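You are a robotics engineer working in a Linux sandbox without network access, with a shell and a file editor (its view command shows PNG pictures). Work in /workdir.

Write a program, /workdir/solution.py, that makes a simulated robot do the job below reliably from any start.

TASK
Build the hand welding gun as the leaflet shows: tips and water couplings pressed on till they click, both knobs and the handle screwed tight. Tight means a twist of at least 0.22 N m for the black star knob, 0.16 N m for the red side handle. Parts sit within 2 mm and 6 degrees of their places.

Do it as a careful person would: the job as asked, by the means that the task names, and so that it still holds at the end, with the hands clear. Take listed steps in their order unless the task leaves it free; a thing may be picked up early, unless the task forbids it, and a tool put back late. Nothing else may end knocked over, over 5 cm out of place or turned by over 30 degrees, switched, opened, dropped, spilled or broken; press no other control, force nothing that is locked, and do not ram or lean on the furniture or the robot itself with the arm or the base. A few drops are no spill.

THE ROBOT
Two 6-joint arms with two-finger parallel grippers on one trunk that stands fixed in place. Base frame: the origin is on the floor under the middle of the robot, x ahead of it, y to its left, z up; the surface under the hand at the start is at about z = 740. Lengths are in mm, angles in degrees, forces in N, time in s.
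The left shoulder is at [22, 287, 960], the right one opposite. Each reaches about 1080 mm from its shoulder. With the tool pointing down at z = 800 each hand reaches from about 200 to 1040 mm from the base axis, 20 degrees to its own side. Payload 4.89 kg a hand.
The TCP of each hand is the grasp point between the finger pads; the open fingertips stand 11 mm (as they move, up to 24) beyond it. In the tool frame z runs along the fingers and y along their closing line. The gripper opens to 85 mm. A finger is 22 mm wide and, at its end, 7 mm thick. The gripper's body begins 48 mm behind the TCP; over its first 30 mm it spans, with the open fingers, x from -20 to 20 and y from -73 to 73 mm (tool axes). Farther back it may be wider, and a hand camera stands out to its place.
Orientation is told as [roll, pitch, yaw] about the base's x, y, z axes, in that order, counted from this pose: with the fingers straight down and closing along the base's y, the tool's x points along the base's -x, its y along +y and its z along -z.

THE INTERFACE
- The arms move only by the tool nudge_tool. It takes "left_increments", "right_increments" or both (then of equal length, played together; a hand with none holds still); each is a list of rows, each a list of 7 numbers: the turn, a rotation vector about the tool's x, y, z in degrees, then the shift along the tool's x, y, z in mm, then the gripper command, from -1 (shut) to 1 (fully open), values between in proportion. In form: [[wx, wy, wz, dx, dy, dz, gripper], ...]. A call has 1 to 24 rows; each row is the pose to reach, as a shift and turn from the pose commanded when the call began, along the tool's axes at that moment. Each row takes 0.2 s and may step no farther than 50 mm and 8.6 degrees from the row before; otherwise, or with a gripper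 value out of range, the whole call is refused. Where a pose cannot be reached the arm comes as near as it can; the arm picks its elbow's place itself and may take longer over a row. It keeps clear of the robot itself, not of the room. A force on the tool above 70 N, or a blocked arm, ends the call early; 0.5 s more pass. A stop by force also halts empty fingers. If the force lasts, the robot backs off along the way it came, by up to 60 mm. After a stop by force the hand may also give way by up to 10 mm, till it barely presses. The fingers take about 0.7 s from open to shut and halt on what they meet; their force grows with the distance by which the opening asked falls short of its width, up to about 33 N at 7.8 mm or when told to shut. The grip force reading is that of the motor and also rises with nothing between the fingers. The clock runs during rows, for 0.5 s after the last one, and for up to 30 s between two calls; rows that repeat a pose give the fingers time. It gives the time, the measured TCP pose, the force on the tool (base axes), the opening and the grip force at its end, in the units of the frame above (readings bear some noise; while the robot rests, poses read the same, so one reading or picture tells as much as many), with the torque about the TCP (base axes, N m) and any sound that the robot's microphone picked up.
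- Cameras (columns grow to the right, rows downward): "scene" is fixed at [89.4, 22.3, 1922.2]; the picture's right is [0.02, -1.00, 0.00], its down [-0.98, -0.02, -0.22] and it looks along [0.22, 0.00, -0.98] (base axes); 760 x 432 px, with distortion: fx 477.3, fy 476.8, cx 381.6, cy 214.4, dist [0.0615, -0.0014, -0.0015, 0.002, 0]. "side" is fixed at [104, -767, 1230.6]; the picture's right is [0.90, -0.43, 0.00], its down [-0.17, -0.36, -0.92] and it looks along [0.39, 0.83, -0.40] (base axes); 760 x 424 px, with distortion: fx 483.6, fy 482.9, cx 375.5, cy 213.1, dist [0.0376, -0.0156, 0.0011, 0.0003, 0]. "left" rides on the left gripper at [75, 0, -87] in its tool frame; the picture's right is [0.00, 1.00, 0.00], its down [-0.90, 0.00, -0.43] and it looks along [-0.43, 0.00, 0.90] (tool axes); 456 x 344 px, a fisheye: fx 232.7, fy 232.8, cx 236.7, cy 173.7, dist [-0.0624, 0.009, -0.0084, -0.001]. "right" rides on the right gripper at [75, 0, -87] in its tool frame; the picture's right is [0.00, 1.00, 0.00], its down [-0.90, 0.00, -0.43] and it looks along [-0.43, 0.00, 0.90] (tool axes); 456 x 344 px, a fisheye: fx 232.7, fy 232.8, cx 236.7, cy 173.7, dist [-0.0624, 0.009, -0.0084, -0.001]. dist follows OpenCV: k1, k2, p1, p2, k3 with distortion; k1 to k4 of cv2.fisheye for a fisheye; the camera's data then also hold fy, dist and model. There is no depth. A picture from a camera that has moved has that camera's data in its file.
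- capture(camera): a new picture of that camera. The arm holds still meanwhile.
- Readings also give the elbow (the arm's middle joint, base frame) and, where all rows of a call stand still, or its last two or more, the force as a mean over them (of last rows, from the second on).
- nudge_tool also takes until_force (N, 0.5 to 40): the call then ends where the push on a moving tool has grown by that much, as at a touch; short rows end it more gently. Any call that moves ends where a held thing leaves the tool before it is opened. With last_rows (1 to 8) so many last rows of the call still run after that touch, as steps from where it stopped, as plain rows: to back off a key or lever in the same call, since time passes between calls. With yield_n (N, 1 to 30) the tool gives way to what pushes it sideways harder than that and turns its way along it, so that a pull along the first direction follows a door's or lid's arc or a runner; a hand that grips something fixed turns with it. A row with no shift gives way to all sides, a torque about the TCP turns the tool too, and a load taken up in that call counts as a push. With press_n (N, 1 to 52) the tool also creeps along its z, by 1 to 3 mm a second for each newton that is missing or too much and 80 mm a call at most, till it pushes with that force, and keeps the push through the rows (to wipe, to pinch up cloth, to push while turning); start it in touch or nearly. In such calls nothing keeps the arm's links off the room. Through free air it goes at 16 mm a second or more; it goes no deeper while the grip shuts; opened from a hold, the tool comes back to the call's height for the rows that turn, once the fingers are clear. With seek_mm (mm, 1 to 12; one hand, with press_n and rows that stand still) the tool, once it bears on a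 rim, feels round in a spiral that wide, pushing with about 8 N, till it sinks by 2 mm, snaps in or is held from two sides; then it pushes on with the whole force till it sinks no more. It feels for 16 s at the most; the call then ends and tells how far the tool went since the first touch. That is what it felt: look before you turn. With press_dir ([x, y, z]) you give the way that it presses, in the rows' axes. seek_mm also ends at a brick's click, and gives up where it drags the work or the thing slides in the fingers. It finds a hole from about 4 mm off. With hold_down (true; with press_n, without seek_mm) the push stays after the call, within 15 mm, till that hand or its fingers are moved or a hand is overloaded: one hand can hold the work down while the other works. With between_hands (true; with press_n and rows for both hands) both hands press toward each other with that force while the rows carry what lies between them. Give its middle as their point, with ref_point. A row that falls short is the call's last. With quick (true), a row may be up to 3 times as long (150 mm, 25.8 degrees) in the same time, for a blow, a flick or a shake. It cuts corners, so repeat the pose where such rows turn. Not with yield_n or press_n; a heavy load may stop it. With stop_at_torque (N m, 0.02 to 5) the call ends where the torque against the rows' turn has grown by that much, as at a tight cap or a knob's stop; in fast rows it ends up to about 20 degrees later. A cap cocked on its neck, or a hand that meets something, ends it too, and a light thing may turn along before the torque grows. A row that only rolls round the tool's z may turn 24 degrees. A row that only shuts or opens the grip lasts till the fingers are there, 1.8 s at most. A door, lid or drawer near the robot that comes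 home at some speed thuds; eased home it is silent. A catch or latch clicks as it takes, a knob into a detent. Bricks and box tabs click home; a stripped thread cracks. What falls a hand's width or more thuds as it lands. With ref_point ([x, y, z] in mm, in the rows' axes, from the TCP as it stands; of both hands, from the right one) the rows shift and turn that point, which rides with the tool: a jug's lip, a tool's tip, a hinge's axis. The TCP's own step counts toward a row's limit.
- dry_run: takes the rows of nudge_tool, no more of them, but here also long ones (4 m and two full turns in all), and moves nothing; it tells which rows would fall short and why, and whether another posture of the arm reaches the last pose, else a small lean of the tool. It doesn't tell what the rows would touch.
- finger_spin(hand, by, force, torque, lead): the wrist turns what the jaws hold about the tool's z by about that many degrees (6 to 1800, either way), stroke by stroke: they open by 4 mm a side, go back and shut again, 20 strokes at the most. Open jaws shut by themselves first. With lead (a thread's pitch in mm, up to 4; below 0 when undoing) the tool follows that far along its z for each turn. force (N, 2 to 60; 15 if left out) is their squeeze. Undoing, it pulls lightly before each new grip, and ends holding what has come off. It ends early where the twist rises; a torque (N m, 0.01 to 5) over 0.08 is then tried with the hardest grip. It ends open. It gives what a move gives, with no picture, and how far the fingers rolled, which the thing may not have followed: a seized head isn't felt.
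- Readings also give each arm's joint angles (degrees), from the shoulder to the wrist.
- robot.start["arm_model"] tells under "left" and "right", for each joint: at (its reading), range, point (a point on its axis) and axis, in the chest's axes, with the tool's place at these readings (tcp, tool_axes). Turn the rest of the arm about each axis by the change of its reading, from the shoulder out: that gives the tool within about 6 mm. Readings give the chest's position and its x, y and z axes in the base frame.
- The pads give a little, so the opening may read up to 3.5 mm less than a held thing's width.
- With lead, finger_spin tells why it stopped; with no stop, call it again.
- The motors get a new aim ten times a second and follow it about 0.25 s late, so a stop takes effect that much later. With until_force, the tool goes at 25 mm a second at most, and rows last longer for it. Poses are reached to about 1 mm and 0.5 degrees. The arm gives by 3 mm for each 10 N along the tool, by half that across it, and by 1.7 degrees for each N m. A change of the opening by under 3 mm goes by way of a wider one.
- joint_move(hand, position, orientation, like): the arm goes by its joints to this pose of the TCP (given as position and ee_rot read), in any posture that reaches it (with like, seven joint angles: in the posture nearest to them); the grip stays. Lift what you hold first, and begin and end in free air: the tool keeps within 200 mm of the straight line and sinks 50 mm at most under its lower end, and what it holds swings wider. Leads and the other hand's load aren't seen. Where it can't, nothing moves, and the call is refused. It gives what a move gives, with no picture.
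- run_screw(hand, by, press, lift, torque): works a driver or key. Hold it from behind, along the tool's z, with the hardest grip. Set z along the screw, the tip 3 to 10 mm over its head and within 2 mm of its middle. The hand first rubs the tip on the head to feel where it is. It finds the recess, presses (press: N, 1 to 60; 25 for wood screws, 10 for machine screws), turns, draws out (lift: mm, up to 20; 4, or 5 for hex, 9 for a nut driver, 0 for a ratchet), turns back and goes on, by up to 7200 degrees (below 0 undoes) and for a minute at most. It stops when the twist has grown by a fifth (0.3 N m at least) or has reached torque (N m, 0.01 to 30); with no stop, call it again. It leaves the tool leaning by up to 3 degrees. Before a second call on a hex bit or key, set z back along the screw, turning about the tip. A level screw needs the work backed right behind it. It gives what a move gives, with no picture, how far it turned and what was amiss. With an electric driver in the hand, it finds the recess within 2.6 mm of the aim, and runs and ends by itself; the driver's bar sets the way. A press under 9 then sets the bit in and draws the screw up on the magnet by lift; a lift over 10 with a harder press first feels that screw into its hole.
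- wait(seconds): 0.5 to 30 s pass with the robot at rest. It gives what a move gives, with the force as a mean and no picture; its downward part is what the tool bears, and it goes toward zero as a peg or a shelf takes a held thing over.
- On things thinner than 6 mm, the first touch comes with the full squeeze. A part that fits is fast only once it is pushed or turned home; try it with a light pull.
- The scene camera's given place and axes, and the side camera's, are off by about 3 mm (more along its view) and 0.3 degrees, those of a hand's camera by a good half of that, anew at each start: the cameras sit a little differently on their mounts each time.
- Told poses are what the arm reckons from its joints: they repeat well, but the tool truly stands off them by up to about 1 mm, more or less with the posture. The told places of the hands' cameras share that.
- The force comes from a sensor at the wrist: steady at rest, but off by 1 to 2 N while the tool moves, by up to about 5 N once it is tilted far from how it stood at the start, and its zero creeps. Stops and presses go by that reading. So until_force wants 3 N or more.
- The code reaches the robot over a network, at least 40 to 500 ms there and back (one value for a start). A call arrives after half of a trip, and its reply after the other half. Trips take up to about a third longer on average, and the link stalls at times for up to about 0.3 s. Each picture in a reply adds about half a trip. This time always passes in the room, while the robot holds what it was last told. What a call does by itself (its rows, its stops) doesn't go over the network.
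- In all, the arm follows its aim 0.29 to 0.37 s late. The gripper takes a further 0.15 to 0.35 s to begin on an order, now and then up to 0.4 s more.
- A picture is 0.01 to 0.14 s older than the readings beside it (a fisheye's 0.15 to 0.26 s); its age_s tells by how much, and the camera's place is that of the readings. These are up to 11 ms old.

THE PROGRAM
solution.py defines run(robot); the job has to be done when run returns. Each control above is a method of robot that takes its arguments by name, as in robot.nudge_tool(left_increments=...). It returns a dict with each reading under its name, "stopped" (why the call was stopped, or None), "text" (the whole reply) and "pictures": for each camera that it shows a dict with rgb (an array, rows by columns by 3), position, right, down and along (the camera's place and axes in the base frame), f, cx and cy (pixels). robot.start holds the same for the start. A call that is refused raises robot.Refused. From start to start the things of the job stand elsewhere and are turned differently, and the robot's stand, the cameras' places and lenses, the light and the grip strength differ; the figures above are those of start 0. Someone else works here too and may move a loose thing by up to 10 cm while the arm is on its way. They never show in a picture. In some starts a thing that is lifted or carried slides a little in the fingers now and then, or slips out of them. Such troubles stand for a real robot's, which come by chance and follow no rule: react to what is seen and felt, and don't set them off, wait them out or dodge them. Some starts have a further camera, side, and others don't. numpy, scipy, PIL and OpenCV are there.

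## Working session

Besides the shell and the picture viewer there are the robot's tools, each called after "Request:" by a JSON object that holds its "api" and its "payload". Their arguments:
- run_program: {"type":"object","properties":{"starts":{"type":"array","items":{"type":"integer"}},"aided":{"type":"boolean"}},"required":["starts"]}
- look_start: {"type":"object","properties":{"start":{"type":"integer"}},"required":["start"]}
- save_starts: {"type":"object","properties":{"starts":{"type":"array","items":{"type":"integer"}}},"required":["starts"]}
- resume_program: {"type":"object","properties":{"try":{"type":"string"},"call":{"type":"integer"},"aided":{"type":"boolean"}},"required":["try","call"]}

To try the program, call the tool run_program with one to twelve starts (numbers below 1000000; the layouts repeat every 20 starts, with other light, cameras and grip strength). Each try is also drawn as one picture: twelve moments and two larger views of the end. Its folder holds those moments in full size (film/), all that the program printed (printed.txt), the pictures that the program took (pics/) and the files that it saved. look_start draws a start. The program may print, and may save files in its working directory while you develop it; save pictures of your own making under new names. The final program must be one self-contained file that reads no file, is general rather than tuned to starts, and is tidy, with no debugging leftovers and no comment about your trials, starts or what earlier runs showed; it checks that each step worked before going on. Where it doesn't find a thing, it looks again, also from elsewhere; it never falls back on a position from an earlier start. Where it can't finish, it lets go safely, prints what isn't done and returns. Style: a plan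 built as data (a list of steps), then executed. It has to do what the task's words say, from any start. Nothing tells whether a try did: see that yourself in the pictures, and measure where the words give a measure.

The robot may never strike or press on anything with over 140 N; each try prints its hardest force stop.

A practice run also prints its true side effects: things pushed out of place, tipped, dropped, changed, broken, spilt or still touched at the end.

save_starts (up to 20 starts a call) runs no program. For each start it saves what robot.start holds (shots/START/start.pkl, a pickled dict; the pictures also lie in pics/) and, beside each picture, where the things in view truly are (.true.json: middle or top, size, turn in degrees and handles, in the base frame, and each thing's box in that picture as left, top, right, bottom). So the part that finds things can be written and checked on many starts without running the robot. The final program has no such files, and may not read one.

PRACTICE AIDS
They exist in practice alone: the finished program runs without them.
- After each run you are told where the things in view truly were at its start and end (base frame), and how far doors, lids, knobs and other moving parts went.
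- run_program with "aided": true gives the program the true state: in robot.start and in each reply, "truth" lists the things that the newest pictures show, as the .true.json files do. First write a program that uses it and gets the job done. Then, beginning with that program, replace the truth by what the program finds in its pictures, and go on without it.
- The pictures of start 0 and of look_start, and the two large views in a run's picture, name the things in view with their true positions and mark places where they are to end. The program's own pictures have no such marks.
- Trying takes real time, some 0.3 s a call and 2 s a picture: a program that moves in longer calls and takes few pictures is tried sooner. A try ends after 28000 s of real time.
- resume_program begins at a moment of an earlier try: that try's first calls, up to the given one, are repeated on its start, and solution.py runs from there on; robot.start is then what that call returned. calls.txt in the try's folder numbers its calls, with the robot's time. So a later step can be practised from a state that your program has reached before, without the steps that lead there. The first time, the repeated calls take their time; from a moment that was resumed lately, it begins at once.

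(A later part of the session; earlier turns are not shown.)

```bash
cd /workdir; cat src/f_arm.py src/g_plan.py
```

```text
# ------------------------------------------------------------------ one arm

POINTING_DOWN = np.diag([-1.0, 1.0, -1.0])
FULLY_OPEN = 85.0
CAMERA = (75, 0, -87)               # in the tool's frame

# swing and twist are the turns of the first and the last joint; wrist holds the middles of the wrist's
# three joints; strain tells how near the arm is to its limits.
Posture = namedtuple("Posture", "swing twist wrist strain")


class Trouble(Exception):
    """A step did not go as it should."""

    weight = 1          # how many of a step's tries it uses up


class Missing(Trouble):
    """A search of the whole bench has not turned a part up."""

    weight = 5


def hand_at(position, yaw=0.0, pitch=0.0):
    """A tool pose; with a positive pitch the camera swings down toward the bench."""
    return pose(position, turn((0, 0, yaw)) @ turn((0, pitch, 0)) @ POINTING_DOWN)


def lean_of(tool):
    """How far the fingers are from pointing straight down."""
    return np.degrees(np.arccos(np.clip(-tool[..., 2, 2], -1, 1)))


class Arm:
    def __init__(self, robot, side):
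        self.robot, self.side = robot, side
        self.mount = np.eye(4)          # correction of the camera's told place
        self.jig = None                 # the jig's pose as this arm reckons it
        self.asked = FULLY_OPEN         # opening last asked for
        self._take(robot.start)
        self.aim, self.arrivals = self.tool, 6      # the commanded pose; readings it rests on
        self._measure(robot.start)

    def _measure(self, start):
        """Takes the lengths of the links from the robot's model of itself."""
        model = start["arm_model"][self.side]
        chest = pose(start["chest position"], np.array(start["chest axes"], float).T)
        used = [k for k, axis in enumerate(model["axis"]) if np.any(axis)]
        axes = unit(np.array(model["axis"], float)[used] @ chest[:3, :3].T)
        self.base, shoulder, elbow, wrist, knuckle, flange = apply(chest, np.array(model["point"], float)[used])
        hinge, down = axes[1], self.tool[:3, 2]
        link = unit(np.cross(hinge, down))
        self.offset = (knuckle - self.base) @ hinge
        self.handedness = np.sign(np.cross(flange - self.base, hinge)[2])
        self.link, self.hand = (flange - knuckle) @ link, (self.position - knuckle) @ down
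        self.stretch = sum(np.linalg.norm(np.cross(b - a, hinge)) for a, b in ((shoulder, elbow), (elbow, wrist)))
        self.roll = bearing(link @ self.tool[:3, :3]) - model["at"][-1] * axes[-1, 2]

    def _take(self, reply):
        side = self.side
        rotation = Rotation.from_euler("xyz", reply[side + "_ee_rot"], degrees=True).as_matrix()
        self.tool = pose(reply[side + "_position"], rotation @ POINTING_DOWN)
        self.force = np.array(reply[side + "_ft_force"], float)
        self.torque = np.array(reply[side + "_wrist_torque"], float)
        self.opening = float(reply[side + "_gripper_width"])
        self.stopped, self.text = reply.get("stopped"), reply.get("text", "")

    def _order(self, control, **arguments):
        try:
            self._take(control(**arguments))
        except self.robot.Refused as refusal:
            raise Trouble(f"the robot refused: {refusal}") from refusal

    @property
    def position(self):
        return self.tool[:3, 3].copy()

    def solve(self, target):
        """The posture that reaches a tool pose; None if the pose is too far, too near or twisted too much."""
        down = target[:3, 2]
        heel = target[:3, 3] - self.hand * down
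        out = heel - self.base
        radius = np.hypot(out[0], out[1])
        room = max(radius - 274, min(radius - 241, out[0] + 0.7 * abs(out[1]) - 297))      # from the arm's pedestal
        if room < 0:
            return None
        swing = np.radians(bearing(out)) + self.handedness * np.arccos(self.offset / radius)
        hinge = np.array([np.cos(swing), np.sin(swing), 0])
        link = unit(np.array([hinge[1] * down[2], -hinge[0] * down[2], hinge[0] * down[1] - hinge[1] * down[0]]))
        knuckle = heel - self.link * link
        wrist = knuckle - self.offset * hinge
        twist = wrap(bearing(link @ target[:3, :3]) - self.roll)
        extent = np.linalg.norm(wrist - self.base) / self.stretch
        if extent > 0.985 or abs(twist) > 166:
            return None
        to_other = np.linalg.norm(heel[:2] - self.base[:2] * (1, -1))
        folded = -np.sign(self.offset) * down @ hinge
        excesses = ((10 - room) / 3, (300 - to_other) / 10, 80 * (extent - 0.94), 30 * (folded - 0.77), (150 - knuckle[0]) / 40)
        strain = (twist / 170) ** 4 + sum(max(excess, 0) for excess in excesses)
        return Posture(np.degrees(swing), twist, np.array([wrist, knuckle, heel]), strain)

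    def nearest(self, target):
        """A tool pose within reach, moved toward the arm's base or away from it if need be; or None."""
        outward = unit((target[:3, 3] - self.base) * (1, 1, 0))
        return next(filter(self.solve, (shifted(target, by * outward) for by in (0, -30, 30, -60, 60, -90, 90))), None)

    def way_to(self, target, start=None, stride=35.0, twist=7.5):
        """Poses that lead to target: straight, but round the arm's own base and within the wrist's range."""
        start = self.aim if start is None else start
        spin = yaw_of(target @ inverse(start))
        first, last = self.solve(start), self.solve(target)
        if first and last:
            spin += 360 * round((wrap(last.swing - first.swing) + last.twist - first.twist - spin) / 360)
        lean = turn_of(turn((0, 0, -spin)) @ target[:3, :3] @ start[:3, :3].T)
        line = np.linspace(start[:3, 3], target[:3, 3], 200)
        out = (line - self.base) * (1, 1, 0)
        radii = np.linalg.norm(out, axis=1, keepdims=True)
        line += unit(out) * np.maximum(min(340, radii[0, 0], radii[-1, 0]) - radii, 0)
        lengths = np.r_[0, np.cumsum(np.linalg.norm(np.diff(line, axis=0), axis=1) + 1e-9)]
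        count = int(max(lengths[-1] / stride, (abs(spin) + np.linalg.norm(lean)) / twist)) + 1
        return [pose([np.interp(t * lengths[-1], lengths, line[:, k]) for k in range(3)],
                     turn((0, 0, t * spin)) @ turn(t * lean) @ start[:3, :3]) for t in np.arange(1, count + 1) / count]

    def _rows(self, poses):
        rows, last = [], np.zeros(3)
        for relative in (inverse(self.aim) @ p for p in poses):
            short = turn_of(relative)
            last = min(short, short - 360 * unit(short), key=lambda vector: np.linalg.norm(vector - last))
            rows.append([*map(float, last), *map(float, relative[:3, 3]), 2 * self.asked / FULLY_OPEN - 1])
        return {self.side + "_increments": rows}

    def would_reach(self, poses):
        """Asks the robot whether the arm can pass through these poses."""
        path = [self.aim]
        for target in poses:
            path += self.way_to(target, path[-1], stride=400, twist=90)
        try:
            text = self.robot.dry_run(**self._rows(path[1:]))["text"]
            if "would fall short" in text: log("dry", len(path) - 1, text[:170])
            return "would fall short" not in text
        except self.robot.Refused:
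            return True

    def _arrived(self, goal):
        """Keeps track of the commanded pose, which is lost whenever a move ends somewhere else."""
        miss = None if goal is None else np.r_[self.position - goal[:3, 3], turn_of(self.tool @ inverse(goal))]
        if miss is None or np.abs(miss).max() > 1.5:
            self.aim, self.arrivals = self.tool, 0
        else:
            self.arrivals = min(self.arrivals + 1, 6)
            miss /= self.arrivals
            self.aim = pose(goal[:3, 3] + miss[:3], turn(miss[3:]) @ goal[:3, :3])

    def play(self, poses, opening=None, **options):
        """Runs through a list of tool poses; only a move that feels its way may be stopped."""
        if opening is not None:
            self.asked = float(np.clip(opening, 0, FULLY_OPEN))
        for first in range(0, len(poses), 24):
            stretch = poses[first:first + 24]
            moves = any(not np.allclose(p, self.aim) for p in stretch)
            self._order(self.robot.nudge_tool, **self._rows(stretch), **options)
            if self.stopped or "press_n" in options:
                self._arrived(None)
            elif moves:
                self._arrived(stretch[-1])
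            if self.stopped and (not options or "left the tool" in self.stopped):
                raise Trouble(self.stopped)
            if self.stopped:
                break

    def move(self, target, opening=None, stride=35.0, **options):
        self.play(self.way_to(target, stride=stride) + [target], opening, **options)

    def grip(self, opening):
        self.play([self.aim], opening)

    def feel(self, target, force=4.5, early=np.inf):
        """Moves toward target until something is touched; tells whether that was, twice, over early mm short of it."""
        direction = unit(target[:3, 3] - self.position)
        for _ in range(2):
            self.move(target, stride=4.5, until_force=force)
            if (target[:3, 3] - self.position) @ direction <= early:
                return False
        return True

    def press(self, direction, force, rows=4, **options):
        self.play([self.aim] * rows, press_n=force, press_dir=list(map(float, direction @ self.aim[:3, :3])), **options)

    def spin(self, **options):
        """Turns what the fingers hold, stroke by stroke; tells how far they rolled."""
        self._order(self.robot.finger_spin, hand=self.side, **options)
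        self._arrived(None)
        self.asked = self.opening if options["by"] > 0 else 0.0
        return sum(map(float, re.findall(r"fingers rolled: -?([\d.]+)", self.text)))

    def heard(self, *sounds):
        return any(sound in line for line in self.text.splitlines() if line.startswith("heard") for sound in sounds)

    def look(self):
        picture = self.robot.capture(camera=self.side)["pictures"][self.side]
        return View(picture, self.side, self.tool, self.opening, self.mount)


# ------------------------------------------------------------------ choosing how to hold a part

Hold = namedtuple("Hold", "cost frame width")               # frame: the tool in the part's frame
Berth = namedtuple("Berth", "cost part tool opening drop")  # a hand on a part that rests or sits somewhere
Way = namedtuple("Way", "cost arm hold take put")

ROOM = ((0.0, 8, 6), (0.7, 6, 4), (2.0, 4, 2), (5.0, 3, 1))     # cost, gap of each open finger, margin round the hand
CLEARANCE = 1.4                                                 # below the hand
STRAIGHT_DOWN = np.zeros(3)                                     # a run-up of nothing
STEEPEST = 68                                                   # lean of the fingers
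BALL = 75 * unit(np.array([(x, y, z) for x, y, z in itertools.product((-1, 0, 1), (-1, 0, 1), (-1, 0)) if x or y or z]))


@functools.cache
def gripper_corners(opening):
    return np.array([corner for box in gripper_boxes(opening) for corner in itertools.product(box[:2], box[2:4], box[4:])])


@functools.cache
def hand_skin(opening):
    """Points on the outside of the hand, in the tool's frame."""
    points = []
    for box in gripper_boxes(opening):
        spacing = 4 if box[5] > -20 else 8
        sides = [np.linspace(low, high, int((high - low) / spacing) + 2) for low, high in zip(box[::2], box[1::2])]
        grid = np.stack(np.meshgrid(*sides, indexing="ij"), -1)
        outside = np.ones(grid.shape[:3], bool)
        outside[1:-1, 1:-1, 1:-1] = False
        points.append(grid[outside])
    return np.vstack(points)


@functools.cache
def closing_skin(width, opening):
    """The same for all the room that the fingers sweep between two openings."""
    fingers = hand_skin(width)
    return np.vstack([hand_skin(opening), fingers[fingers[:, 2] > -15]])


@functools.cache
def holds_of(kind, with_ends=False):
    holds, attitudes = [], [like for rest in kind.rests for like in kind.alike(rest)[:6]]
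    for rank, grip in enumerate(kind.grips + with_ends * kind.ends):
        for pitch, flip, offset, depth in itertools.product(
                range(-180, 180, 15), (0, 180)[:1 + (kind.period == 360)], (0, 3, -3, 6, -6, 8, -8), grip.depths):
            frame = (step((*grip.point, *grip.turned)) @ hand_at((0, 0, 0), flip, pitch)
                     @ pose((offset, 0, depth - reach_of_fingers(grip.width))))
            if any(lean_of(like @ frame) < STEEPEST for like in attitudes):
                skin = apply(frame, closing_skin(grip.width + 5, min(grip.width + 16, FULLY_OPEN)))
                if kind.shape.distance(skin[np.linalg.norm(skin - kind.middle, axis=1) < kind.radius + 45]).min() > 0.5:
                    cost = (2.5 if grip in kind.ends else rank / 2) + (depth < grip.depths[0]) + offset ** 2 / 24
                    holds.append(Hold(cost, frame, grip.width))
    return holds


def least_costs(holds, frames, drop=0.0):
    """What each hold costs at the least on a part in one of some poses, for its lean; endless if the bench is in the way."""
    tools = np.array(frames)[:, None] @ np.array([hold.frame for hold in holds])
    corners = np.array([gripper_corners(hold.width) for hold in holds])
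    lowest = np.einsum("fhj,hcj->fhc", tools[..., 2, :3], corners).min(-1) + tools[..., 2, 3]
    return np.where(lowest + drop < TABLE + CLEARANCE, np.inf, lean_cost(tools)).min(0)


def lean_cost(tools):
    lean = lean_of(tools)
    return np.where(lean < STEEPEST, 1.5 * (lean / 15) ** 1.3, np.inf)


def cost_of(option):
    return option.cost if option else np.inf


def is_like(posture, other):
    """Whether a posture is next to another, or near it and yet more strained."""
    return np.linalg.norm(posture.wrist[-1] - other.wrist[-1]) < (60 if posture.strain > other.strain > 1 else 15)


class Planner:
    """Finds ways for the arms to take a part and put it somewhere, among some obstacles."""

    def __init__(self, obstacles, arm_costs, barred, tried):
        self.ground, self.arm_costs = Ground(obstacles), arm_costs
        self.roofs = Ground([thing for thing in obstacles if thing.is_mounted()])
        self.barred, self.tried = barred, tried
        self.takes = {}

    def options(self, arm, hold, frames, twist):
        """The poses of a part at which an arm could hold it so, the handiest first."""
        options = []
        for part in frames:
            tool = part @ hold.frame
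            posture = lean_of(tool) < STEEPEST and arm.solve(tool)
            if posture and not any(other is arm and is_like(posture, bad) for other, bad in self.barred):
                cost = lean_cost(tool) + abs(posture.twist - twist) / 400 + posture.strain
                options.append((cost + 2 * sum(is_near(tool, other, 10, 25) for other in self.tried), part, tool, posture))
        return sorted(options, key=lambda option: option[0])

    def berth(self, arm, hold, frames, twist, run_up=None, drop=0.0):
        """The cheapest of several like poses of a part, or None; it may be let go up to drop above its pose."""
        best = None
        for cost, part, tool, posture in self.options(arm, hold, frames, twist):
            if cost >= cost_of(best):
                break
            lowest = apply(tool, gripper_corners(hold.width))[:, 2].min()
            if lowest + drop < TABLE + CLEARANCE or self.ground.headroom((posture.wrist[:, None] + BALL).reshape(-1, 3), 15) < 0:
                continue
            line_of_sight = apply(tool, np.linspace(CAMERA, (0, 0, 15), 25))
            cost += 2 * (run_up is None and self.ground.headroom(line_of_sight, 1) < 0)
            for extra, gap, margin in ROOM:
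                opening = min(hold.width + 2 * gap, FULLY_OPEN)
                points = apply(tool, closing_skin(hold.width, opening))
                if run_up is not None and run_up.any():
                    points = np.vstack([points, apply(tool, hand_skin(hold.width)) + run_up])
                short = max(CLEARANCE - self.ground.headroom(points, margin), 0)
                if short <= drop and cost + extra + 3 * short ** 0.5 < cost_of(best):
                    best = Berth(cost + extra + 3 * short ** 0.5, part, tool, opening, short)
                if short == 0:
                    break
        return best

    def take(self, arm, hold, thing):
        """The berth from which an arm can take a thing with a hold, or None."""
        key = (arm, hold.frame.tobytes(), thing)
        if key not in self.takes:
            present = arm.solve(arm.aim)
            self.takes[key] = self.berth(arm, hold, thing.kind.alike(thing.frame), present.twist if present else 0)
        return self.takes[key]

    def way(self, thing, goals=None, run_up=STRAIGHT_DOWN, drop=0.0, holds=None, limit=np.inf, lifting=True):
        """The cheapest way to bring a thing to one of some poses (or just to take it), or None."""
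        if lifting and self.roofs.overlap(thing):
            return None
        holds, best = holds_of(thing.kind, thing.kind.compact) if holds is None else holds, None
        bounds = least_costs(holds, thing.kind.alike(thing.frame)[:6]) + [hold.cost for hold in holds]
        if goals:
            bounds += least_costs(holds, goals[:6], drop)
        for bound, hold in sorted(zip(bounds, holds), key=lambda pair: pair[0]):
            for arm, arm_cost in self.arm_costs.items():
                take = bound + arm_cost < limit and self.take(arm, hold, thing)
                put = take and goals and self.berth(arm, hold, goals, arm.solve(take.tool).twist, run_up, drop)
                if take and (put or not goals):
                    cost = arm_cost + hold.cost + take.cost + (put.cost if goals else 0)
                    if cost < limit:
                        best, limit = Way(cost, arm, hold, take, put), cost
        return best


def is_near(first, second, distance, angle):
    return (np.linalg.norm(first[:3, 3] - second[:3, 3]) < distance
            and np.linalg.norm(turn_of(inverse(first) @ second)) < angle)
```

```bash
cd /workdir; cat src/h_scene.py src/y_steps.py src/z_main.py
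```

```text
# ------------------------------------------------------------------ knowing the bench

SURVEY_HEIGHT = TABLE + 300
SURVEY_LINES = {"left": (750, 500, 250), "right": (0, -250, -500)}
# Where a camera is calibrated from: the hand's yaw and pitch, and its offset from a landmark's middle.
CALIBRATION = ((0, 0, 0, 10), (80, 10, 0, -25), (120, -10, 0, 55), (-40, 20, 25, 10), (-80, 0, 0, 75), (-120, 10, 0, -45))


class Scene:
    """The two arms, and what is known of the things on the bench."""

    def __init__(self, robot):
        self.arms = [Arm(robot, side) for side in ("left", "right")]
        self.active = None          # the arm that is out over the bench
        self.jig, self.fixed, self.loose, self.mounted = None, [], [], []
        self.load = None            # the thing in the active hand, with its pose in the tool's frame
        self.bench = {}             # the bench's colour in each hand's pictures
        self.slants = itertools.cycle((0, 35, -35))

    def things(self, without=None):
        built = [Thing(kind, self.jig.frame @ seat) for kind, seat in self.mounted]
        return [thing for thing in [self.jig, *self.fixed, *built, *self.loose] if thing not in (None, without)]

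    def use(self, arm):
        """Makes room for an arm by parking the other."""
        if arm is not self.active:
            self.park()
            self.active = arm
        if arm.jig is not None:
            self.jig.frame = arm.jig

    def park(self):
        if self.active:
            self.travel(self.active, hand_at((80, np.sign(self.active.base[1]) * 770, SURVEY_HEIGHT)), FULLY_OPEN)
            self.active = None

    def outline(self, arm, opening=None):
        """Points on the hand and its load, in the tool's frame."""
        points = [hand_skin(round(width)) for width in {arm.opening, opening or arm.opening}]
        if self.load:
            points.append(apply(self.load.frame, self.load.kind.skin))
        return np.vstack(points)

    def raised(self, arm, tool, opening=None, room=10.0, margin=6):
        """A tool pose, lifted until the hand and its load have room below them."""
        short = room - Ground(self.things()).headroom(apply(tool, self.outline(arm, opening)), margin)
        return shifted(tool, max(short, 0) * UP)

    def travel(self, arm, target, opening=None):
        """Takes a hand to target: up, over whatever stands in the way, and down. A load is kept low."""
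        self.use(arm)
        ground, outline = Ground(self.things()), self.outline(arm, opening)
        path, probes = [arm.aim] + arm.way_to(target), [arm.aim] + arm.way_to(target, stride=15, twist=4)
        far = not is_near(arm.aim, pose((*target[:2, 3], arm.aim[2, 3]), arm.aim[:3, :3]), 30, 1)
        needs = []
        for tool in probes:
            points, floor = apply(tool, outline), TABLE + far * (48 + lean_of(tool) if self.load else 100)
            needs.append(tool[2, 3] + max(12 - ground.headroom(points, 15), floor - points[:, 2].min()))
        rows_apart = np.abs(np.arange(len(path))[:, None] - np.linspace(0, len(path) - 1, len(probes)))
        levels = (needs - (25 if self.load else 0) * np.maximum(rows_apart - 1.5, 0)).max(1)
        crossing = [shifted(tool, max(level - tool[2, 3], 0) * UP) for tool, level in zip(path, levels)]
        arm.play(arm.way_to(crossing[0], stride=25) + crossing[1:] + arm.way_to(target, crossing[-1], 25) + [target],
                 opening)
        if not is_near(arm.tool, target, 4, 3):
            raise Trouble("the hand did not get to its place")

    def views_from(self, arm, tools):
        self.use(arm)
        tools = [self.raised(arm, tool, FULLY_OPEN, 15, 15) for tool in map(arm.nearest, tools) if tool is not None]
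        views = []
        for tool in filter(arm.solve, tools):
            with contextlib.suppress(Trouble):
                self.travel(arm, tool, FULLY_OPEN)
            views.append(arm.look())
        return views

    def sweep(self, arm, distances):
        """Pictures of an arm's half of the bench from high up."""
        lines = enumerate(SURVEY_LINES[arm.side])
        return self.views_from(arm, [hand_at((x, y, SURVEY_HEIGHT)) for k, y in lines for x in distances[::(-1) ** k]])

    def calibrate(self, arm, landmark):
        """Finds how a hand's camera truly sits, from views of one thing; gives that thing's pose, or None."""
        tools = [hand_at((*landmark.middle[:2] + (x, y), TABLE + 150) + turn((0, 0, yaw)) @ (15 + 3 * pitch, 0, 0), yaw, pitch)
                 for yaw, pitch, x, y in CALIBRATION]
        tools = [tool for tool in tools if arm.solve(tool)]
        if len(tools) < 4:
            return None
        views = self.views_from(arm, tools)
        numbers, support = adjust(
            landmark.kind.shape, views, lambda view, n: inverse(view.told @ step(n[:6])) @ landmark.frame @ step(n[6:]),
            (2, 2, 2, 0.2, 0.2, 0.2, 5, 5, 1, 0, 0, 3), 12)
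        log("calibrated", arm.side, landmark.kind.name, numbers, support)
        if support < 0.5:
            return None
        arm.mount = step(numbers[:6])
        return landmark.frame @ step(numbers[6:])

    def workspace(self):
        """Two corners of the stretch of bench that the parts lie on."""
        corners = apply(self.jig.frame, [(-700, -295, 0), (640, 425, 0)])[:, :2]
        return corners.min(0), corners.max(0)

    def survey(self, parts):
        """Finds the jig, calibrates the cameras on it, and finds the parts and whatever stands about."""
        self.active = self.arms[1]
        views = []
        for distances in ((330, 500, 670), (415, 585, 755)):
            views += [view for arm in self.arms for view in self.sweep(arm, distances)]
            self.bench = {arm.side: bench_colour([view for view in views if view.side == arm.side]) for arm in self.arms}
            self.jig = next(iter(find(views, self.bench, (200, -600), (1000, 800), [JIG], [])), None)
            if self.jig:
                break
        else:
            raise Trouble("the jig is nowhere to be seen")
        far = self.jig.frame[0, 3] + 170
        views += [view for arm in self.arms[::-1] for view in self.sweep(arm, (min(far, 830),) if far > 720 else ())]
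        self.take_stock(views, [LEAFLET, RACK])
        for arm in self.arms[::-1]:
            arm.jig = self.calibrate(arm, self.jig)
            if arm.jig is None:
                any(self.calibrate(arm, thing) is not None for thing in self.fixed if thing.kind is RACK)
        if all(arm.jig is None for arm in self.arms):
            raise Trouble("the jig cannot be measured")
        self.use(self.active)
        for view in views:
            view.remount(next(arm.mount for arm in self.arms if arm.side == view.side))
        self.take_stock(views, [LEAFLET, RACK, TRAY, *parts])
        for thing in self.fixed[1:] + self.loose:
            log("found", thing.kind.name, thing.middle, yaw_of(thing.frame), thing.frame[2, 2], thing.merit)

    def take_stock(self, views, kinds):
        backdrop = Thing(BACKDROP, self.jig.frame)
        found = find(views, self.bench, *self.workspace(), kinds, [self.jig, backdrop])
        self.fixed = [backdrop] + [thing for thing in found if not thing.kind.grips]
        self.loose = [thing for thing in found if thing.kind.grips]

    def views_around(self, point):
        """Pictures of one spot from three sides, others each time, by whichever arm reaches it best."""
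        tools = [hand_at((*point[:2], TABLE + 170), yaw) for yaw in next(self.slants) + np.array((-110, 0, 110))]
        arm = max(self.arms, key=lambda arm: sum(bool(arm.solve(tool)) for tool in tools) + (arm is self.active) / 2)
        return self.views_from(arm, tools)

    def find_near(self, kind, point, known, views=(), expected=()):
        """Looks round a point for a part; gives it, or None."""
        low, high = self.workspace()
        found = find([*views, *self.views_around(point)], self.bench, np.maximum(point[:2] - 230, low),
                     np.minimum(point[:2] + 230, high), [kind], known, expected, least=0.1)
        return next(iter(found), None)

    def leads(self, kind, near):
        """Where a part may be: where it was last, or else where something like it shows on the bench."""
        if near is not None:
            yield near
        low, high = self.workspace()
        for first in (100, 160):
            distances = np.linspace(low[0] + first, min(low[0] + first + 420, 860), 4)
            views = [view for arm in self.arms for view in self.sweep(arm, distances)]
            yield from (thing.middle for thing in find(views, self.bench, low, high, [kind] * 3, self.things(), least=0.05))

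    def search(self, kind, near=None):
        for point in self.leads(kind, near):
            thing = self.find_near(kind, point, self.things())
            if thing:
                log("refound", kind.name, thing.middle, thing.frame[:3, 2], thing.merit)
                self.loose.append(thing)
                return thing
        raise Missing(f"the {kind.name} is nowhere to be seen")

    def check_on(self, thing, view):
        """Brings a loose thing's pose, and its neighbours', up to date from a close view; tells if it is there."""
        kind, others, middle = thing.kind, self.things(thing), thing.middle[:2]
        seen = next(iter(find([view], self.bench, middle - 90 - kind.radius / 2, middle + 90 + kind.radius / 2, [kind], others, [thing])), None)
        log("close look", kind.name, seen and (seen.middle - thing.middle, seen.frame[:3, 2], yaw_of(seen.frame), seen.merit))
        if not seen or not any(is_near(like, seen.frame, 8, 25) for like in kind.alike(thing.frame)):
            seen = self.find_near(kind, middle, others, [view], [thing])
            log("second look", kind.name, seen and (seen.middle - thing.middle, seen.frame[:3, 2], yaw_of(seen.frame), seen.merit))
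        if not seen:
            return False
        thing.frame = seen.frame
        for other in self.loose:
            if other is not thing and np.linalg.norm(other.middle[:2] - middle) < other.kind.radius + 60:
                frame, support = refit(other, [view], self.things(other), 2)
                if support > 0.5:
                    other.frame = frame
        return True


# ------------------------------------------------------------------ the plan

# seat: the part's pose in the gun's frame; means: how it is made fast; twist: for screws, in N m;
# slide: how far it may be left to slide home by itself when the fingers cannot follow it.
Step = namedtuple("Step", "name kind seat means twist slide", defaults=("lay", 0.0, 0.0))
SIDEWAYS = step((0, 0, 0, 0, 90, 0))

PLAN = [
    Step("bush on the pivot", BUSH, flat(*PIVOT, DECK), slide=10),
    Step("long arm on the bush", LONG_ARM, flat(*PIVOT, 41.3)),
    Step("short arm on its two studs", SHORT_ARM, flat(*STUD_THREADED, 41)),
    Step("air cylinder between post and long arm", CYLINDER, flat(-83, -65, 45.5, 90)),
    Step("clevis pin through the rear lug", PIN, flat(*POST, 45), slide=9),
    Step("clevis pin through the rod's eye", PIN, flat(*ARM_EYE, 45), slide=9),
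    Step("shunt on its two studs", SHUNT, flat(41, -28.5, 57.3)),
    Step("collar on the long arm's stud", COLLAR, flat(*STUD_ARM, 71.5), slide=3),
    Step("collar on the bus bar's stud", COLLAR, flat(*STUD_BUS, 71.5), slide=3),
    Step("spacer on the pivot", SPACER, flat(*PIVOT, 57.3), slide=10),
    Step("spacer on the plain stud", SPACER, flat(*STUD_PLAIN, 57.3), slide=10),
    Step("spacer on the threaded stud", SPACER, flat(*STUD_THREADED, 57.3), slide=10),
    Step("side plate on the spacers", PLATE, flat(0, -55, 83.5)),
    Step("knob on the pivot", KNOB, flat(*PIVOT, 88), "screw", 0.22),
    Step("knob on the threaded stud", KNOB, flat(*STUD_THREADED, 88), "screw", 0.22),
    Step("tip on the long arm", TIP, flat(STUB_X, -SHOULDER, 49.4, -90) @ SIDEWAYS, "click"),
    Step("tip on the short arm", TIP, flat(STUB_X, STUD_THREADED[1] + SHOULDER, 49.4, 90) @ SIDEWAYS, "click"),
    Step("side handle", HANDLE, flat(*STUD_HANDLE, 82), "screw", 0.16),
    Step("red coupling", RED_COUPLING, flat(*SOCKET_RED, 81.5), "click"),
    Step("blue coupling", BLUE_COUPLING, flat(*SOCKET_BLUE, 81.5), "click"),
]


def run(robot):
    fitter, done = Fitter(robot, PLAN), 0
    try:
        fitter.survey([task.kind for task in PLAN])
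        for task in PLAN:
            log("==", task.name)
            fitter.carry_out(task)
            done += 1
    except Trouble as trouble:
        print(f"Stopped: {trouble}. Not done: " + "; ".join(task.name for task in PLAN[done:]))
        with contextlib.suppress(Trouble):
            fitter.empty_hand()
    else:
        print("The gun is built.")
    with contextlib.suppress(Trouble):
        fitter.park()
```

```bash
cd /workdir; cat src/i_work.py
```

```text
# ------------------------------------------------------------------ taking parts and moving them about

DETOUR = 9.0        # what it is worth, in the planner's costs, to avoid setting a part down on the way
DROP = 5.0          # how far above the bench a part may be let go


class Handler(Scene):
    def __init__(self, robot, plan):
        super().__init__(robot)
        self.plan = plan
        self.barred = []            # arms, each with a posture that it cannot take
        self.tried = []             # tool poses at which taking a part has failed
        self.width = 0.0            # opening of the fingers on the load
        self.lost = None            # the kind of a part that has to be looked for, and where

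    def planner(self, obstacles, arms=None):
        costs = {arm: float(arm is not self.active) for arm in (self.arms if arms is None else arms)}
        return Planner(obstacles, costs, self.barred, self.tried)

    def lookout(self, arm, tool):
        """From where a hand looks at the part that it is going to take."""
        back = self.raised(arm, tool @ pose((0, 0, -50)), FULLY_OPEN, 15, 15)
        return shifted(back, max(0, -100 * back[2, 0]) * UP)

    def checked(self, choose):
        """The best way that choose gives and the robot confirms as within its reach."""
        for _ in range(20):
            way = choose()
            if way is None:
                break
            self.use(way.arm)
            courses = ([self.lookout(way.arm, way.take.tool), way.take.tool], [shifted(way.put.tool, 70 * UP), way.put.tool])
            blocked = [course[-1] for course in courses if not way.arm.would_reach(course)]
            if not blocked:
                return way
            log("out of reach", way.arm.side, [tool[:3, 3] for tool in blocked], [lean_of(tool) for tool in blocked])
            self.barred += [(way.arm, way.arm.solve(tool)) for tool in blocked]
        raise Trouble("no way to take hold")

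    def lose(self, kind, near, how):
        self.lost = (kind, near)
        raise Trouble(f"the {kind.name} {how}")

    def look_over(self, thing, choose):
        """Brings a hand over a part and finds it exactly; choose(arms) plans the way to take it."""
        for _ in range(4):
            way = self.checked(lambda: choose(self.arms))
            arm, expected = way.arm, thing.middle
            log("way", thing.kind.name, arm.side, way.cost, way.hold.cost, way.take.cost, way.put.cost, lean_of(way.take.tool), way.take.opening)
            self.tried.append(way.take.tool)
            self.travel(arm, self.lookout(arm, way.take.tool), FULLY_OPEN)
            if not self.check_on(thing, arm.look()):
                self.loose.remove(thing)
                self.lose(thing.kind, thing.middle, "is not where it was")
            self.tried.pop()
            if np.linalg.norm(thing.middle - expected) < 8 and choose([arm]):
                break
        return self.checked(lambda: choose([arm]))

    def grasp(self, thing, choose):
        way = self.look_over(thing, choose)
        arm = way.arm
        self.tried.append(way.take.tool)
        self.travel(arm, self.raised(arm, way.take.tool, way.take.opening), way.take.opening)
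        if arm.feel(way.take.tool, 4, early=2):
            raise Trouble(f"the fingers met something beside the {thing.kind.name}")
        frame, support = refit(thing, [arm.look()], self.things(thing), 2)
        log("between", frame[:3, 3] - thing.frame[:3, 3], support)
        if 0 < support < 0.16 or (support > 0.4 and not is_near(frame, thing.frame, 4, 12)):
            raise Trouble(f"the {thing.kind.name} is not between the fingers")
        arm.grip(0)
        self.loose.remove(thing)
        if abs(arm.opening - way.hold.width) > 3.5:
            arm.grip(way.take.opening)
            self.lose(thing.kind, thing.middle, "was missed by the fingers")
        self.tried.pop()
        held, planned = inverse(arm.tool) @ way.take.part, inverse(way.hold.frame)
        self.load = Thing(thing.kind, pose((held[0, 3], planned[1, 3], held[2, 3]), planned[:3, :3]))
        self.load.merit, self.width = support, arm.opening
        return way

    def take(self, thing, choose):
        way = self.grasp(thing, choose)
        log("held", self.load.kind.name, self.load.frame[:3].ravel().round(4).tolist())
        way.arm.move(shifted(way.arm.aim, 25 * UP), stride=8)
        self.check_load(way.arm, way.arm.look())
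        return way

    def has_slipped(self, arm):
        return abs(arm.opening - self.width) > 4

    def gauge(self, arm, view):
        """Measures how the load sits in the fingers, as it may have slid down; tells how well the view bears that out."""
        if self.has_slipped(arm):
            raise Trouble(f"the {self.load.kind.name} has left the fingers")
        kind, guess = self.load.kind, arm.tool @ self.load.frame
        about = flat(*apply(arm.tool, (0, 0, reach_of_fingers(self.width) - 6)), bearing(arm.tool[:3, 1]) - 90)
        firm, support = fit(kind.shape, guess, [view], (1, 1, 0, 0, 0, 0.7), 3, about)
        spare = apply(guess, kind.skin)[:, 2].max() - about[2, 3]
        freedom = (0.5, 1, 3, 0, 5 * (not kind.compact), 1)
        slid, better = max((fit(kind.shape, shifted(guess, -down * UP), [view], freedom, 7, about)
                            for down in (0, 6, 12, 18) if down <= max(spare, 6)), key=lambda result: result[1])
        log("gauge", six(about, guess, firm), round(support, 2), six(about, guess, slid), round(better, 2))
        self.load.frame = inverse(arm.tool) @ (slid if better > max(support + 0.15, 0.45) else firm if support > 0.4 else guess)
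        return max(support, better)

    def check_load(self, arm, view):
        kind = self.load.kind
        if self.gauge(arm, view) < min(0.25, self.load.merit / 2):
            raise Trouble(f"the {kind.name} has turned in the fingers")
        if kind is TIP and self.load.middle[2] > reach_of_fingers(self.width):
            raise Trouble("the tip hangs from the very fingertips")

    def let_go(self, arm, opening):
        """Opens the fingers, lifts the hand clear and looks back."""
        self.load = None
        arm.grip(opening)
        arm.move(shifted(arm.aim, 55 * UP), stride=14)
        return arm.look()

    def leave(self, arm, thing, berth):
        """Lets go of a part that rests on the bench."""
        view = self.let_go(arm, berth.opening)
        thing.frame = thing.kind.settled(berth.part)
        self.loose.append(thing)
        self.check_on(thing, view)

    def set_down(self, arm, thing, berth):
        self.travel(arm, self.raised(arm, berth.part @ inverse(self.load.frame), room=25))
        self.gauge(arm, arm.look())
        tool = berth.part @ inverse(self.load.frame)
        arm.move(shifted(tool, (arm.position[2] - tool[2, 3]) * UP))
        arm.feel(shifted(tool, -6 * UP), 3.5, early=10)
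        self.leave(arm, thing, berth)

    def free_spots(self, thing):
        """Places on the bench with room all round, now and when the gun is built; the handiest first."""
        gun = [Thing(task.kind, self.jig.frame @ task.seat) for task in self.plan]
        ground, radius = Ground(self.things(thing) + gun), thing.kind.radius
        disc = np.array([(*p, 0.0) for share in (0.2, 0.4, 0.6, 0.8, 1) for p in arc(0, 0, share, count=round(30 * share))])
        grid = [(x, y, 0) for x in range(-520, 521, 40) for y in range(-220, 121, 34) if y > max(radius, 80) - 265]
        spots = [np.array([*spot[:2], TABLE]) for spot in apply(self.jig.frame, grid)]
        spots = [spot for spot in spots if ground.headroom(spot + disc * (radius + 22), 15) >= 0]
        return sorted(spots, key=lambda spot: np.linalg.norm(spot - thing.middle) + sum(
            2 * max(0, abs(np.linalg.norm((spot - arm.base)[:2]) - 590) - 210) for arm in self.arms))

    def restage(self, thing, goals):
        """Takes a part and sets it down in one of some poses."""
        way = self.take(thing, lambda arms: self.planner(self.things(thing), arms).way(thing, goals, drop=DROP))
        self.set_down(way.arm, thing, way.put)

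    def tidy_away(self, thing, away_from=None):
        """Moves a part to a free place, as near to upright as one grip allows; tells whether it could."""
        kind, planner = thing.kind, self.planner(self.things(thing))
        spots = [spot for spot in self.free_spots(thing)
                 if away_from is None or np.linalg.norm(spot - away_from.middle) > away_from.kind.radius + 160]
        righting = [hold for hold in holds_of(kind) if 40 < lean_of(hold.frame) < 65]
        for landing, spot in itertools.product(kind.landings, spots[:4] + spots[4:25:5]):
            goals = kind.poses_at(spot, landing)
            if kind.rest_of(landing) and planner.way(thing, goals, drop=DROP):
                goals = [goal for goal in goals if planner.way(Thing(kind, kind.settled(goal)), holds=righting)]
            if goals and planner.way(thing, goals, drop=DROP):
                self.restage(thing, goals)
                return True
        return False

    def drag_clear(self, thing):
        """Slides a part to where the fingers can get at it and nothing hangs over it."""
        planner, options = self.planner(self.things(thing)), []
        walls = Ground([other for other in self.things(thing) if not other.is_mounted()])

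        def choose(shift, arms):
            return self.planner(self.things(thing), arms).way(
                thing, [shifted(thing.frame, shift)], -shift / 2, holds=holds_of(thing.kind, True), lifting=False)

        for distance, yaw in itertools.product((30, 55, 80, 120), range(0, 360, 30)):
            shift = turn(yaw * UP) @ (distance, 0, 0)
            swept = apply(thing.frame, thing.kind.skin) + np.linspace(0.2, 1, 8)[:, None, None] * shift
            if walls.headroom(swept.reshape(-1, 3), 3) > -1:
                onward = planner.way(Thing(thing.kind, shifted(thing.frame, shift)), limit=2 * DETOUR)
                way = onward and choose(shift, self.arms)
                if way:
                    options.append((way.cost + onward.cost + distance / 50, shift))
        if not options:
            self.loose.remove(thing)
            self.lose(thing.kind, thing.middle, "cannot be gripped where it lies")
        _, shift = min(options, key=lambda option: option[0])
        log("dragging", shift)
        way = self.grasp(thing, functools.partial(choose, shift))
        way.arm.move(shifted(way.arm.aim, shift), stride=6)
        self.leave(way.arm, thing, way.put)

    def free_up(self, thing):
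        """Moves a part that is hard to get at, or else a neighbour that keeps the fingers off it."""
        if self.tidy_away(thing):
            return
        way = self.planner([other for other in self.things() if other not in self.loose]).way(thing)
        if way:
            hand = apply(way.take.tool, hand_skin(way.take.opening))
            gaps = {other: other.kind.shape.distance(apply(inverse(other.frame), hand)).min()
                    for other in self.loose if other is not thing}
            if any(gaps[other] < 10 and self.tidy_away(other, thing) for other in sorted(gaps, key=gaps.get)):
                return
        self.drag_clear(thing)

    def empty_hand(self):
        """Gets the hand clear, and sets down what it still holds."""
        arm = self.active
        if arm is None:
            return
        if self.load and self.has_slipped(arm):
            self.lost, self.load = (self.load.kind, arm.position), None
            arm.grip(self.width + 6)
        arm.move(self.raised(arm, arm.aim, room=25, margin=2), stride=12)
        if self.load:
            thing = Thing(self.load.kind, arm.tool @ self.load.frame)
            planner, hold = self.planner(self.things()), Hold(0, inverse(self.load.frame), round(self.width, 1))
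            berths = (planner.berth(arm, hold, thing.kind.poses_at(spot, thing.frame), 0, STRAIGHT_DOWN, 3 * DROP)
                      for spot in self.free_spots(thing))
            berth = next(filter(None, berths), None)
            if berth is None:
                raise Trouble(f"there is no place to put the {thing.kind.name} down")
            self.set_down(arm, thing, berth)


# ------------------------------------------------------------------ mounting parts

RUN_UP = 15.0       # how far before its seat a tip is lined up
PITCH = 1.25        # of the threads
TRIES = 14          # at each step


def run_up_to(seat, kind):
    """Where a part's straight way to its seat begins, if it does not simply come down."""
    return RUN_UP * seat[:3, 2] if kind is TIP else STRAIGHT_DOWN


class Fitter(Handler):
    def way_to_seat(self, thing, task, arms=None, limit=np.inf, planner=None):
        seat = self.jig.frame @ task.seat
        planner = planner or self.fitting_planner(thing, arms)
        holds = [hold for hold in holds_of(task.kind)
                 if task.means != "screw" or (lean_of(hold.frame) < 1 and abs(hold.frame[0, 3]) < 1)]
        return planner.way(thing, task.kind.alike(seat), run_up_to(seat, task.kind), task.slide, holds, limit)

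    def fitting_planner(self, thing, arms=None):
        return self.planner(self.things(thing), [arm for arm in arms or self.arms if arm.jig is not None])

    def detour(self, thing, task, limit):
        """The poses in which to set a thing down first, if mounting it that way costs less than limit."""
        kind, planner, fitter = thing.kind, self.planner(self.things(thing)), self.fitting_planner(thing)
        best, spots = None, self.free_spots(thing)[:24]
        for (rank, landing), (count, spot) in itertools.product(enumerate(kind.landings), enumerate(spots)):
            toppled = kind.rest_of(landing) > 0
            if toppled and (best or limit < np.inf):
                break
            extra, goals = DETOUR + rank + count / 4, kind.poses_at(spot, landing, range(0, 360, 30))
            if extra < limit and planner.way(thing, goals, drop=DROP, limit=limit - extra):
                oriented = kind.period_at(kind.settled(landing)) == 360
                onward = [cost_of(self.way_to_seat(Thing(kind, kind.settled(goal)), task, planner=fitter,
                                                   limit=DETOUR * (3 if toppled else 1)))
                          for goal in (goals if oriented else goals[:1])]
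                if oriented:
                    goals = [goal for goal, cost in zip(goals, onward) if cost < min(onward) + 1.5]
                cost = extra + min(onward) + cost_of(goals and planner.way(thing, goals, drop=DROP))
                if cost < limit:
                    best, limit = goals, cost
        return best

    def make_handy(self, thing, task):
        """Moves or turns a part on the bench until it can be taken straight to its seat."""
        for _ in range(6):
            direct = cost_of(self.way_to_seat(thing, task))
            goals = direct > DETOUR + 2 and self.detour(thing, task, direct)
            if direct > DETOUR + 2: log("detour", direct, bool(goals))
            if goals:
                self.restage(thing, goals)
            elif direct == np.inf:
                self.free_up(thing)
            else:
                return

    def uncover(self, task, taken):
        """Moves away the parts that the next one would shut in."""
        part = Thing(task.kind, self.jig.frame @ task.seat)
        for thing in list(self.loose):
            if thing is not taken and np.linalg.norm(thing.middle - part.middle) < task.kind.radius + thing.kind.radius + 50:
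                now, later = (cost_of(self.planner(self.things(thing) + extra).way(thing)) for extra in ([], [part]))
                if later > now + 4:
                    log("uncovering", thing.kind.name)
                    self.tidy_away(thing)

    def line_up(self, arm, seat):
        """Brings the load just above its seat; gives the tool's pose for the seat, as measured from there."""
        run_up = run_up_to(seat, self.load.kind)
        self.travel(arm, self.raised(arm, shifted(seat, run_up) @ inverse(self.load.frame), room=7, margin=4))
        view = arm.look()
        self.check_load(arm, view)
        blockers = [(kind.shape, self.jig.frame @ place) for kind, place in self.mounted]
        blockers.append((self.load.kind.shape, arm.tool @ self.load.frame))
        jig, support = fit(JIG.shape, arm.jig, [view], (1, 1, 0, 0, 0, 0), 3, pose(seat[:3, 3]), blockers)
        log("jig", jig[:3, 3] - arm.jig[:3, 3], support)
        if support > 0.5:
            seat = jig @ inverse(arm.jig) @ seat
        tool = seat @ inverse(self.load.frame)
        arm.move(self.raised(arm, shifted(tool, run_up), room=6, margin=4), stride=10)
        return tool

    def lay(self, arm, berth, task):
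        """Lowers the load over its studs or into its hole, feeling round for them if it catches."""
        for allowance in (2, 3, 3.5):
            tool = shifted(self.line_up(arm, berth.part), berth.drop * UP)
            arm.feel(shifted(tool, -2.5 * UP))
            log("landed", arm.position - tool[:3, 3])
            for _ in range(2):
                if arm.position[2] - tool[2, 3] > 2:
                    arm.press(-UP, 8, seek_mm=4)
                    log("sought", arm.position - tool[:3, 3])
            if arm.position[2] - tool[2, 3] < allowance:
                return self.centre(arm, shifted(tool, (arm.position[2] - tool[2, 3]) * UP))
        raise Trouble(f"the {task.kind.name} does not go down to its seat")

    def centre(self, arm, tool):
        """Brings a seated load to the middle of its play."""
        skin = apply(self.load.frame, self.load.kind.skin)
        for _ in range(4):
            log("centring", np.abs(apply(arm.tool, skin) - apply(tool, skin))[:, :2].max())
            if np.abs(apply(arm.tool, skin) - apply(tool, skin))[:, :2].max() > 0.6:
                arm.play([tool] * 2)

    def start_on_thread(self, arm, berth, task):
        """Lowers the load over its stud until it stands on the first turn of the thread."""
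        for _ in range(2):
            tool = self.line_up(arm, berth.part)
            arm.feel(shifted(tool, -2.5 * UP))
            log("landed", arm.position - tool[:3, 3])
            if arm.position[2] - tool[2, 3] > 9:
                arm.press(-UP, 6, seek_mm=3)
                log("sought", arm.position - tool[:3, 3])
            if arm.position[2] - tool[2, 3] < 10:
                return
        raise Trouble(f"the {task.kind.name} does not find its thread")

    def screw(self, arm, berth, task):
        """Turns the load down its thread until it is tight; undoes it again if it binds early."""
        self.start_on_thread(arm, berth, task)
        rolled = 0.0
        for _ in range(5):
            rolled += arm.spin(by=1800, force=20, torque=1.6 * task.twist, lead=PITCH)
            log("spun", rolled, arm.position)
            if arm.stopped and "torque asked for" in arm.stopped:
                if rolled > 500:
                    return
                break
        for _ in range(4):
            arm.spin(by=-1800, force=20, lead=-PITCH)
            if not self.has_slipped(arm):
                break
        arm.grip(0)
        raise Trouble(f"the {task.kind.name} does not run down its thread")

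    def click(self, arm, berth, task):
        """Pushes the load on until it is heard to snap in."""
        inward, tool = -berth.part[:3, 2], self.line_up(arm, berth.part)
        before = shifted(tool, -RUN_UP * inward)
        if task.kind is TIP and arm.feel(before, 4, early=2):
            raise Trouble("the tip met something on its way down")
        arm.feel(shifted(tool, 2 * inward))
        log("landed", arm.position - tool[:3, 3])
        if (tool[:3, 3] - arm.position) @ inward > 8:
            arm.press(inward, 8, seek_mm=3)
            log("sought", arm.position - tool[:3, 3])
        for force in (12, 17, 23, 30):
            if not arm.heard("snap", "click") and -2 < (tool[:3, 3] - arm.position) @ inward < (9 if force < 20 else 4):
                arm.press(inward, force, rows=2)
                log("pressed", force, arm.position - tool[:3, 3], arm.heard("snap", "click"))
        if arm.heard("snap", "click"):
            return
        if (tool[:3, 3] - arm.position) @ inward > 2 or not self.is_seated(Thing(task.kind, berth.part), [arm.look()]):
            arm.move(shifted(arm.aim, (before[:3, 3] - arm.position) @ inward * inward), stride=5)
            raise Trouble(f"the {task.kind.name} does not snap in")
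        self.push_home(arm, berth, task)

    def push_home(self, arm, berth, task):
        """Finishes with the shut fingers a part that is well on its way in, but slides in the grip."""
        inward, self.load = -berth.part[:3, 2], None
        fingers = apply(arm.aim, hand_skin(0)[hand_skin(0)[:, 2] > reach_of_fingers(0) - 10])
        end = apply(berth.part, 2 * task.kind.middle)
        start = shifted(arm.aim, -(((fingers - end) @ inward).max() + 4) * inward)
        arm.grip(berth.opening)
        arm.move(start, stride=8)
        arm.grip(0)
        arm.feel(shifted(start, 9 * inward))
        for force in (20, 30, 40):
            if not arm.heard("snap", "click"):
                arm.press(inward, force, rows=2)
                log("pushed", force, arm.position - start[:3, 3], arm.heard("snap", "click"))
        arm.move(start, stride=4)

    def is_seated(self, part, views):
        turns = range(0, part.kind.period, 20) if part.kind is KNOB else (0,)
        fits = [refit(Thing(part.kind, part.frame @ flat(0, 0, 0, yaw)), views, self.things(), 2) for yaw in turns]
        frame, support = max(fits, key=lambda result: result[1])
        log("placed", frame[:3, 3] - part.frame[:3, 3], yaw_of(frame @ inverse(part.frame)), support)
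        return support > 0.22 and np.linalg.norm(frame[:3, 3] - part.frame[:3, 3]) < 4

    def mount(self, task):
        """One try at a step of the plan."""
        spares = [thing for thing in self.loose if thing.kind is task.kind] or [self.search(task.kind)]
        thing = min(spares, key=lambda spare: cost_of(self.way_to_seat(spare, task)))
        self.uncover(task, thing)
        self.make_handy(thing, task)
        way = self.take(thing, functools.partial(self.way_to_seat, thing, task))
        arm, part = way.arm, Thing(task.kind, way.put.part)
        getattr(self, task.means)(arm, way.put, task)
        view = self.let_go(arm, max(way.put.opening, arm.opening))
        seat = inverse(self.jig.frame) @ part.frame
        if not self.is_seated(part, [view]) and not self.is_seated(part, self.views_around(part.middle)):
            self.lose(task.kind, part.middle, "is not on its seat")
        self.mounted.append((task.kind, seat))

    def carry_out(self, task):
        """Does a step of the plan; after a mishap it tidies up and tries again."""
        trouble, tries = None, TRIES
        while tries > 0:
            try:
                if trouble:
                    self.empty_hand()
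                if self.lost:
                    lost, self.lost = self.lost, None
                    self.search(*lost)
                return self.mount(task)
            except Trouble as latest:
                log("TROUBLE", latest)
                trouble, tries = latest, tries - latest.weight
        raise trouble
```

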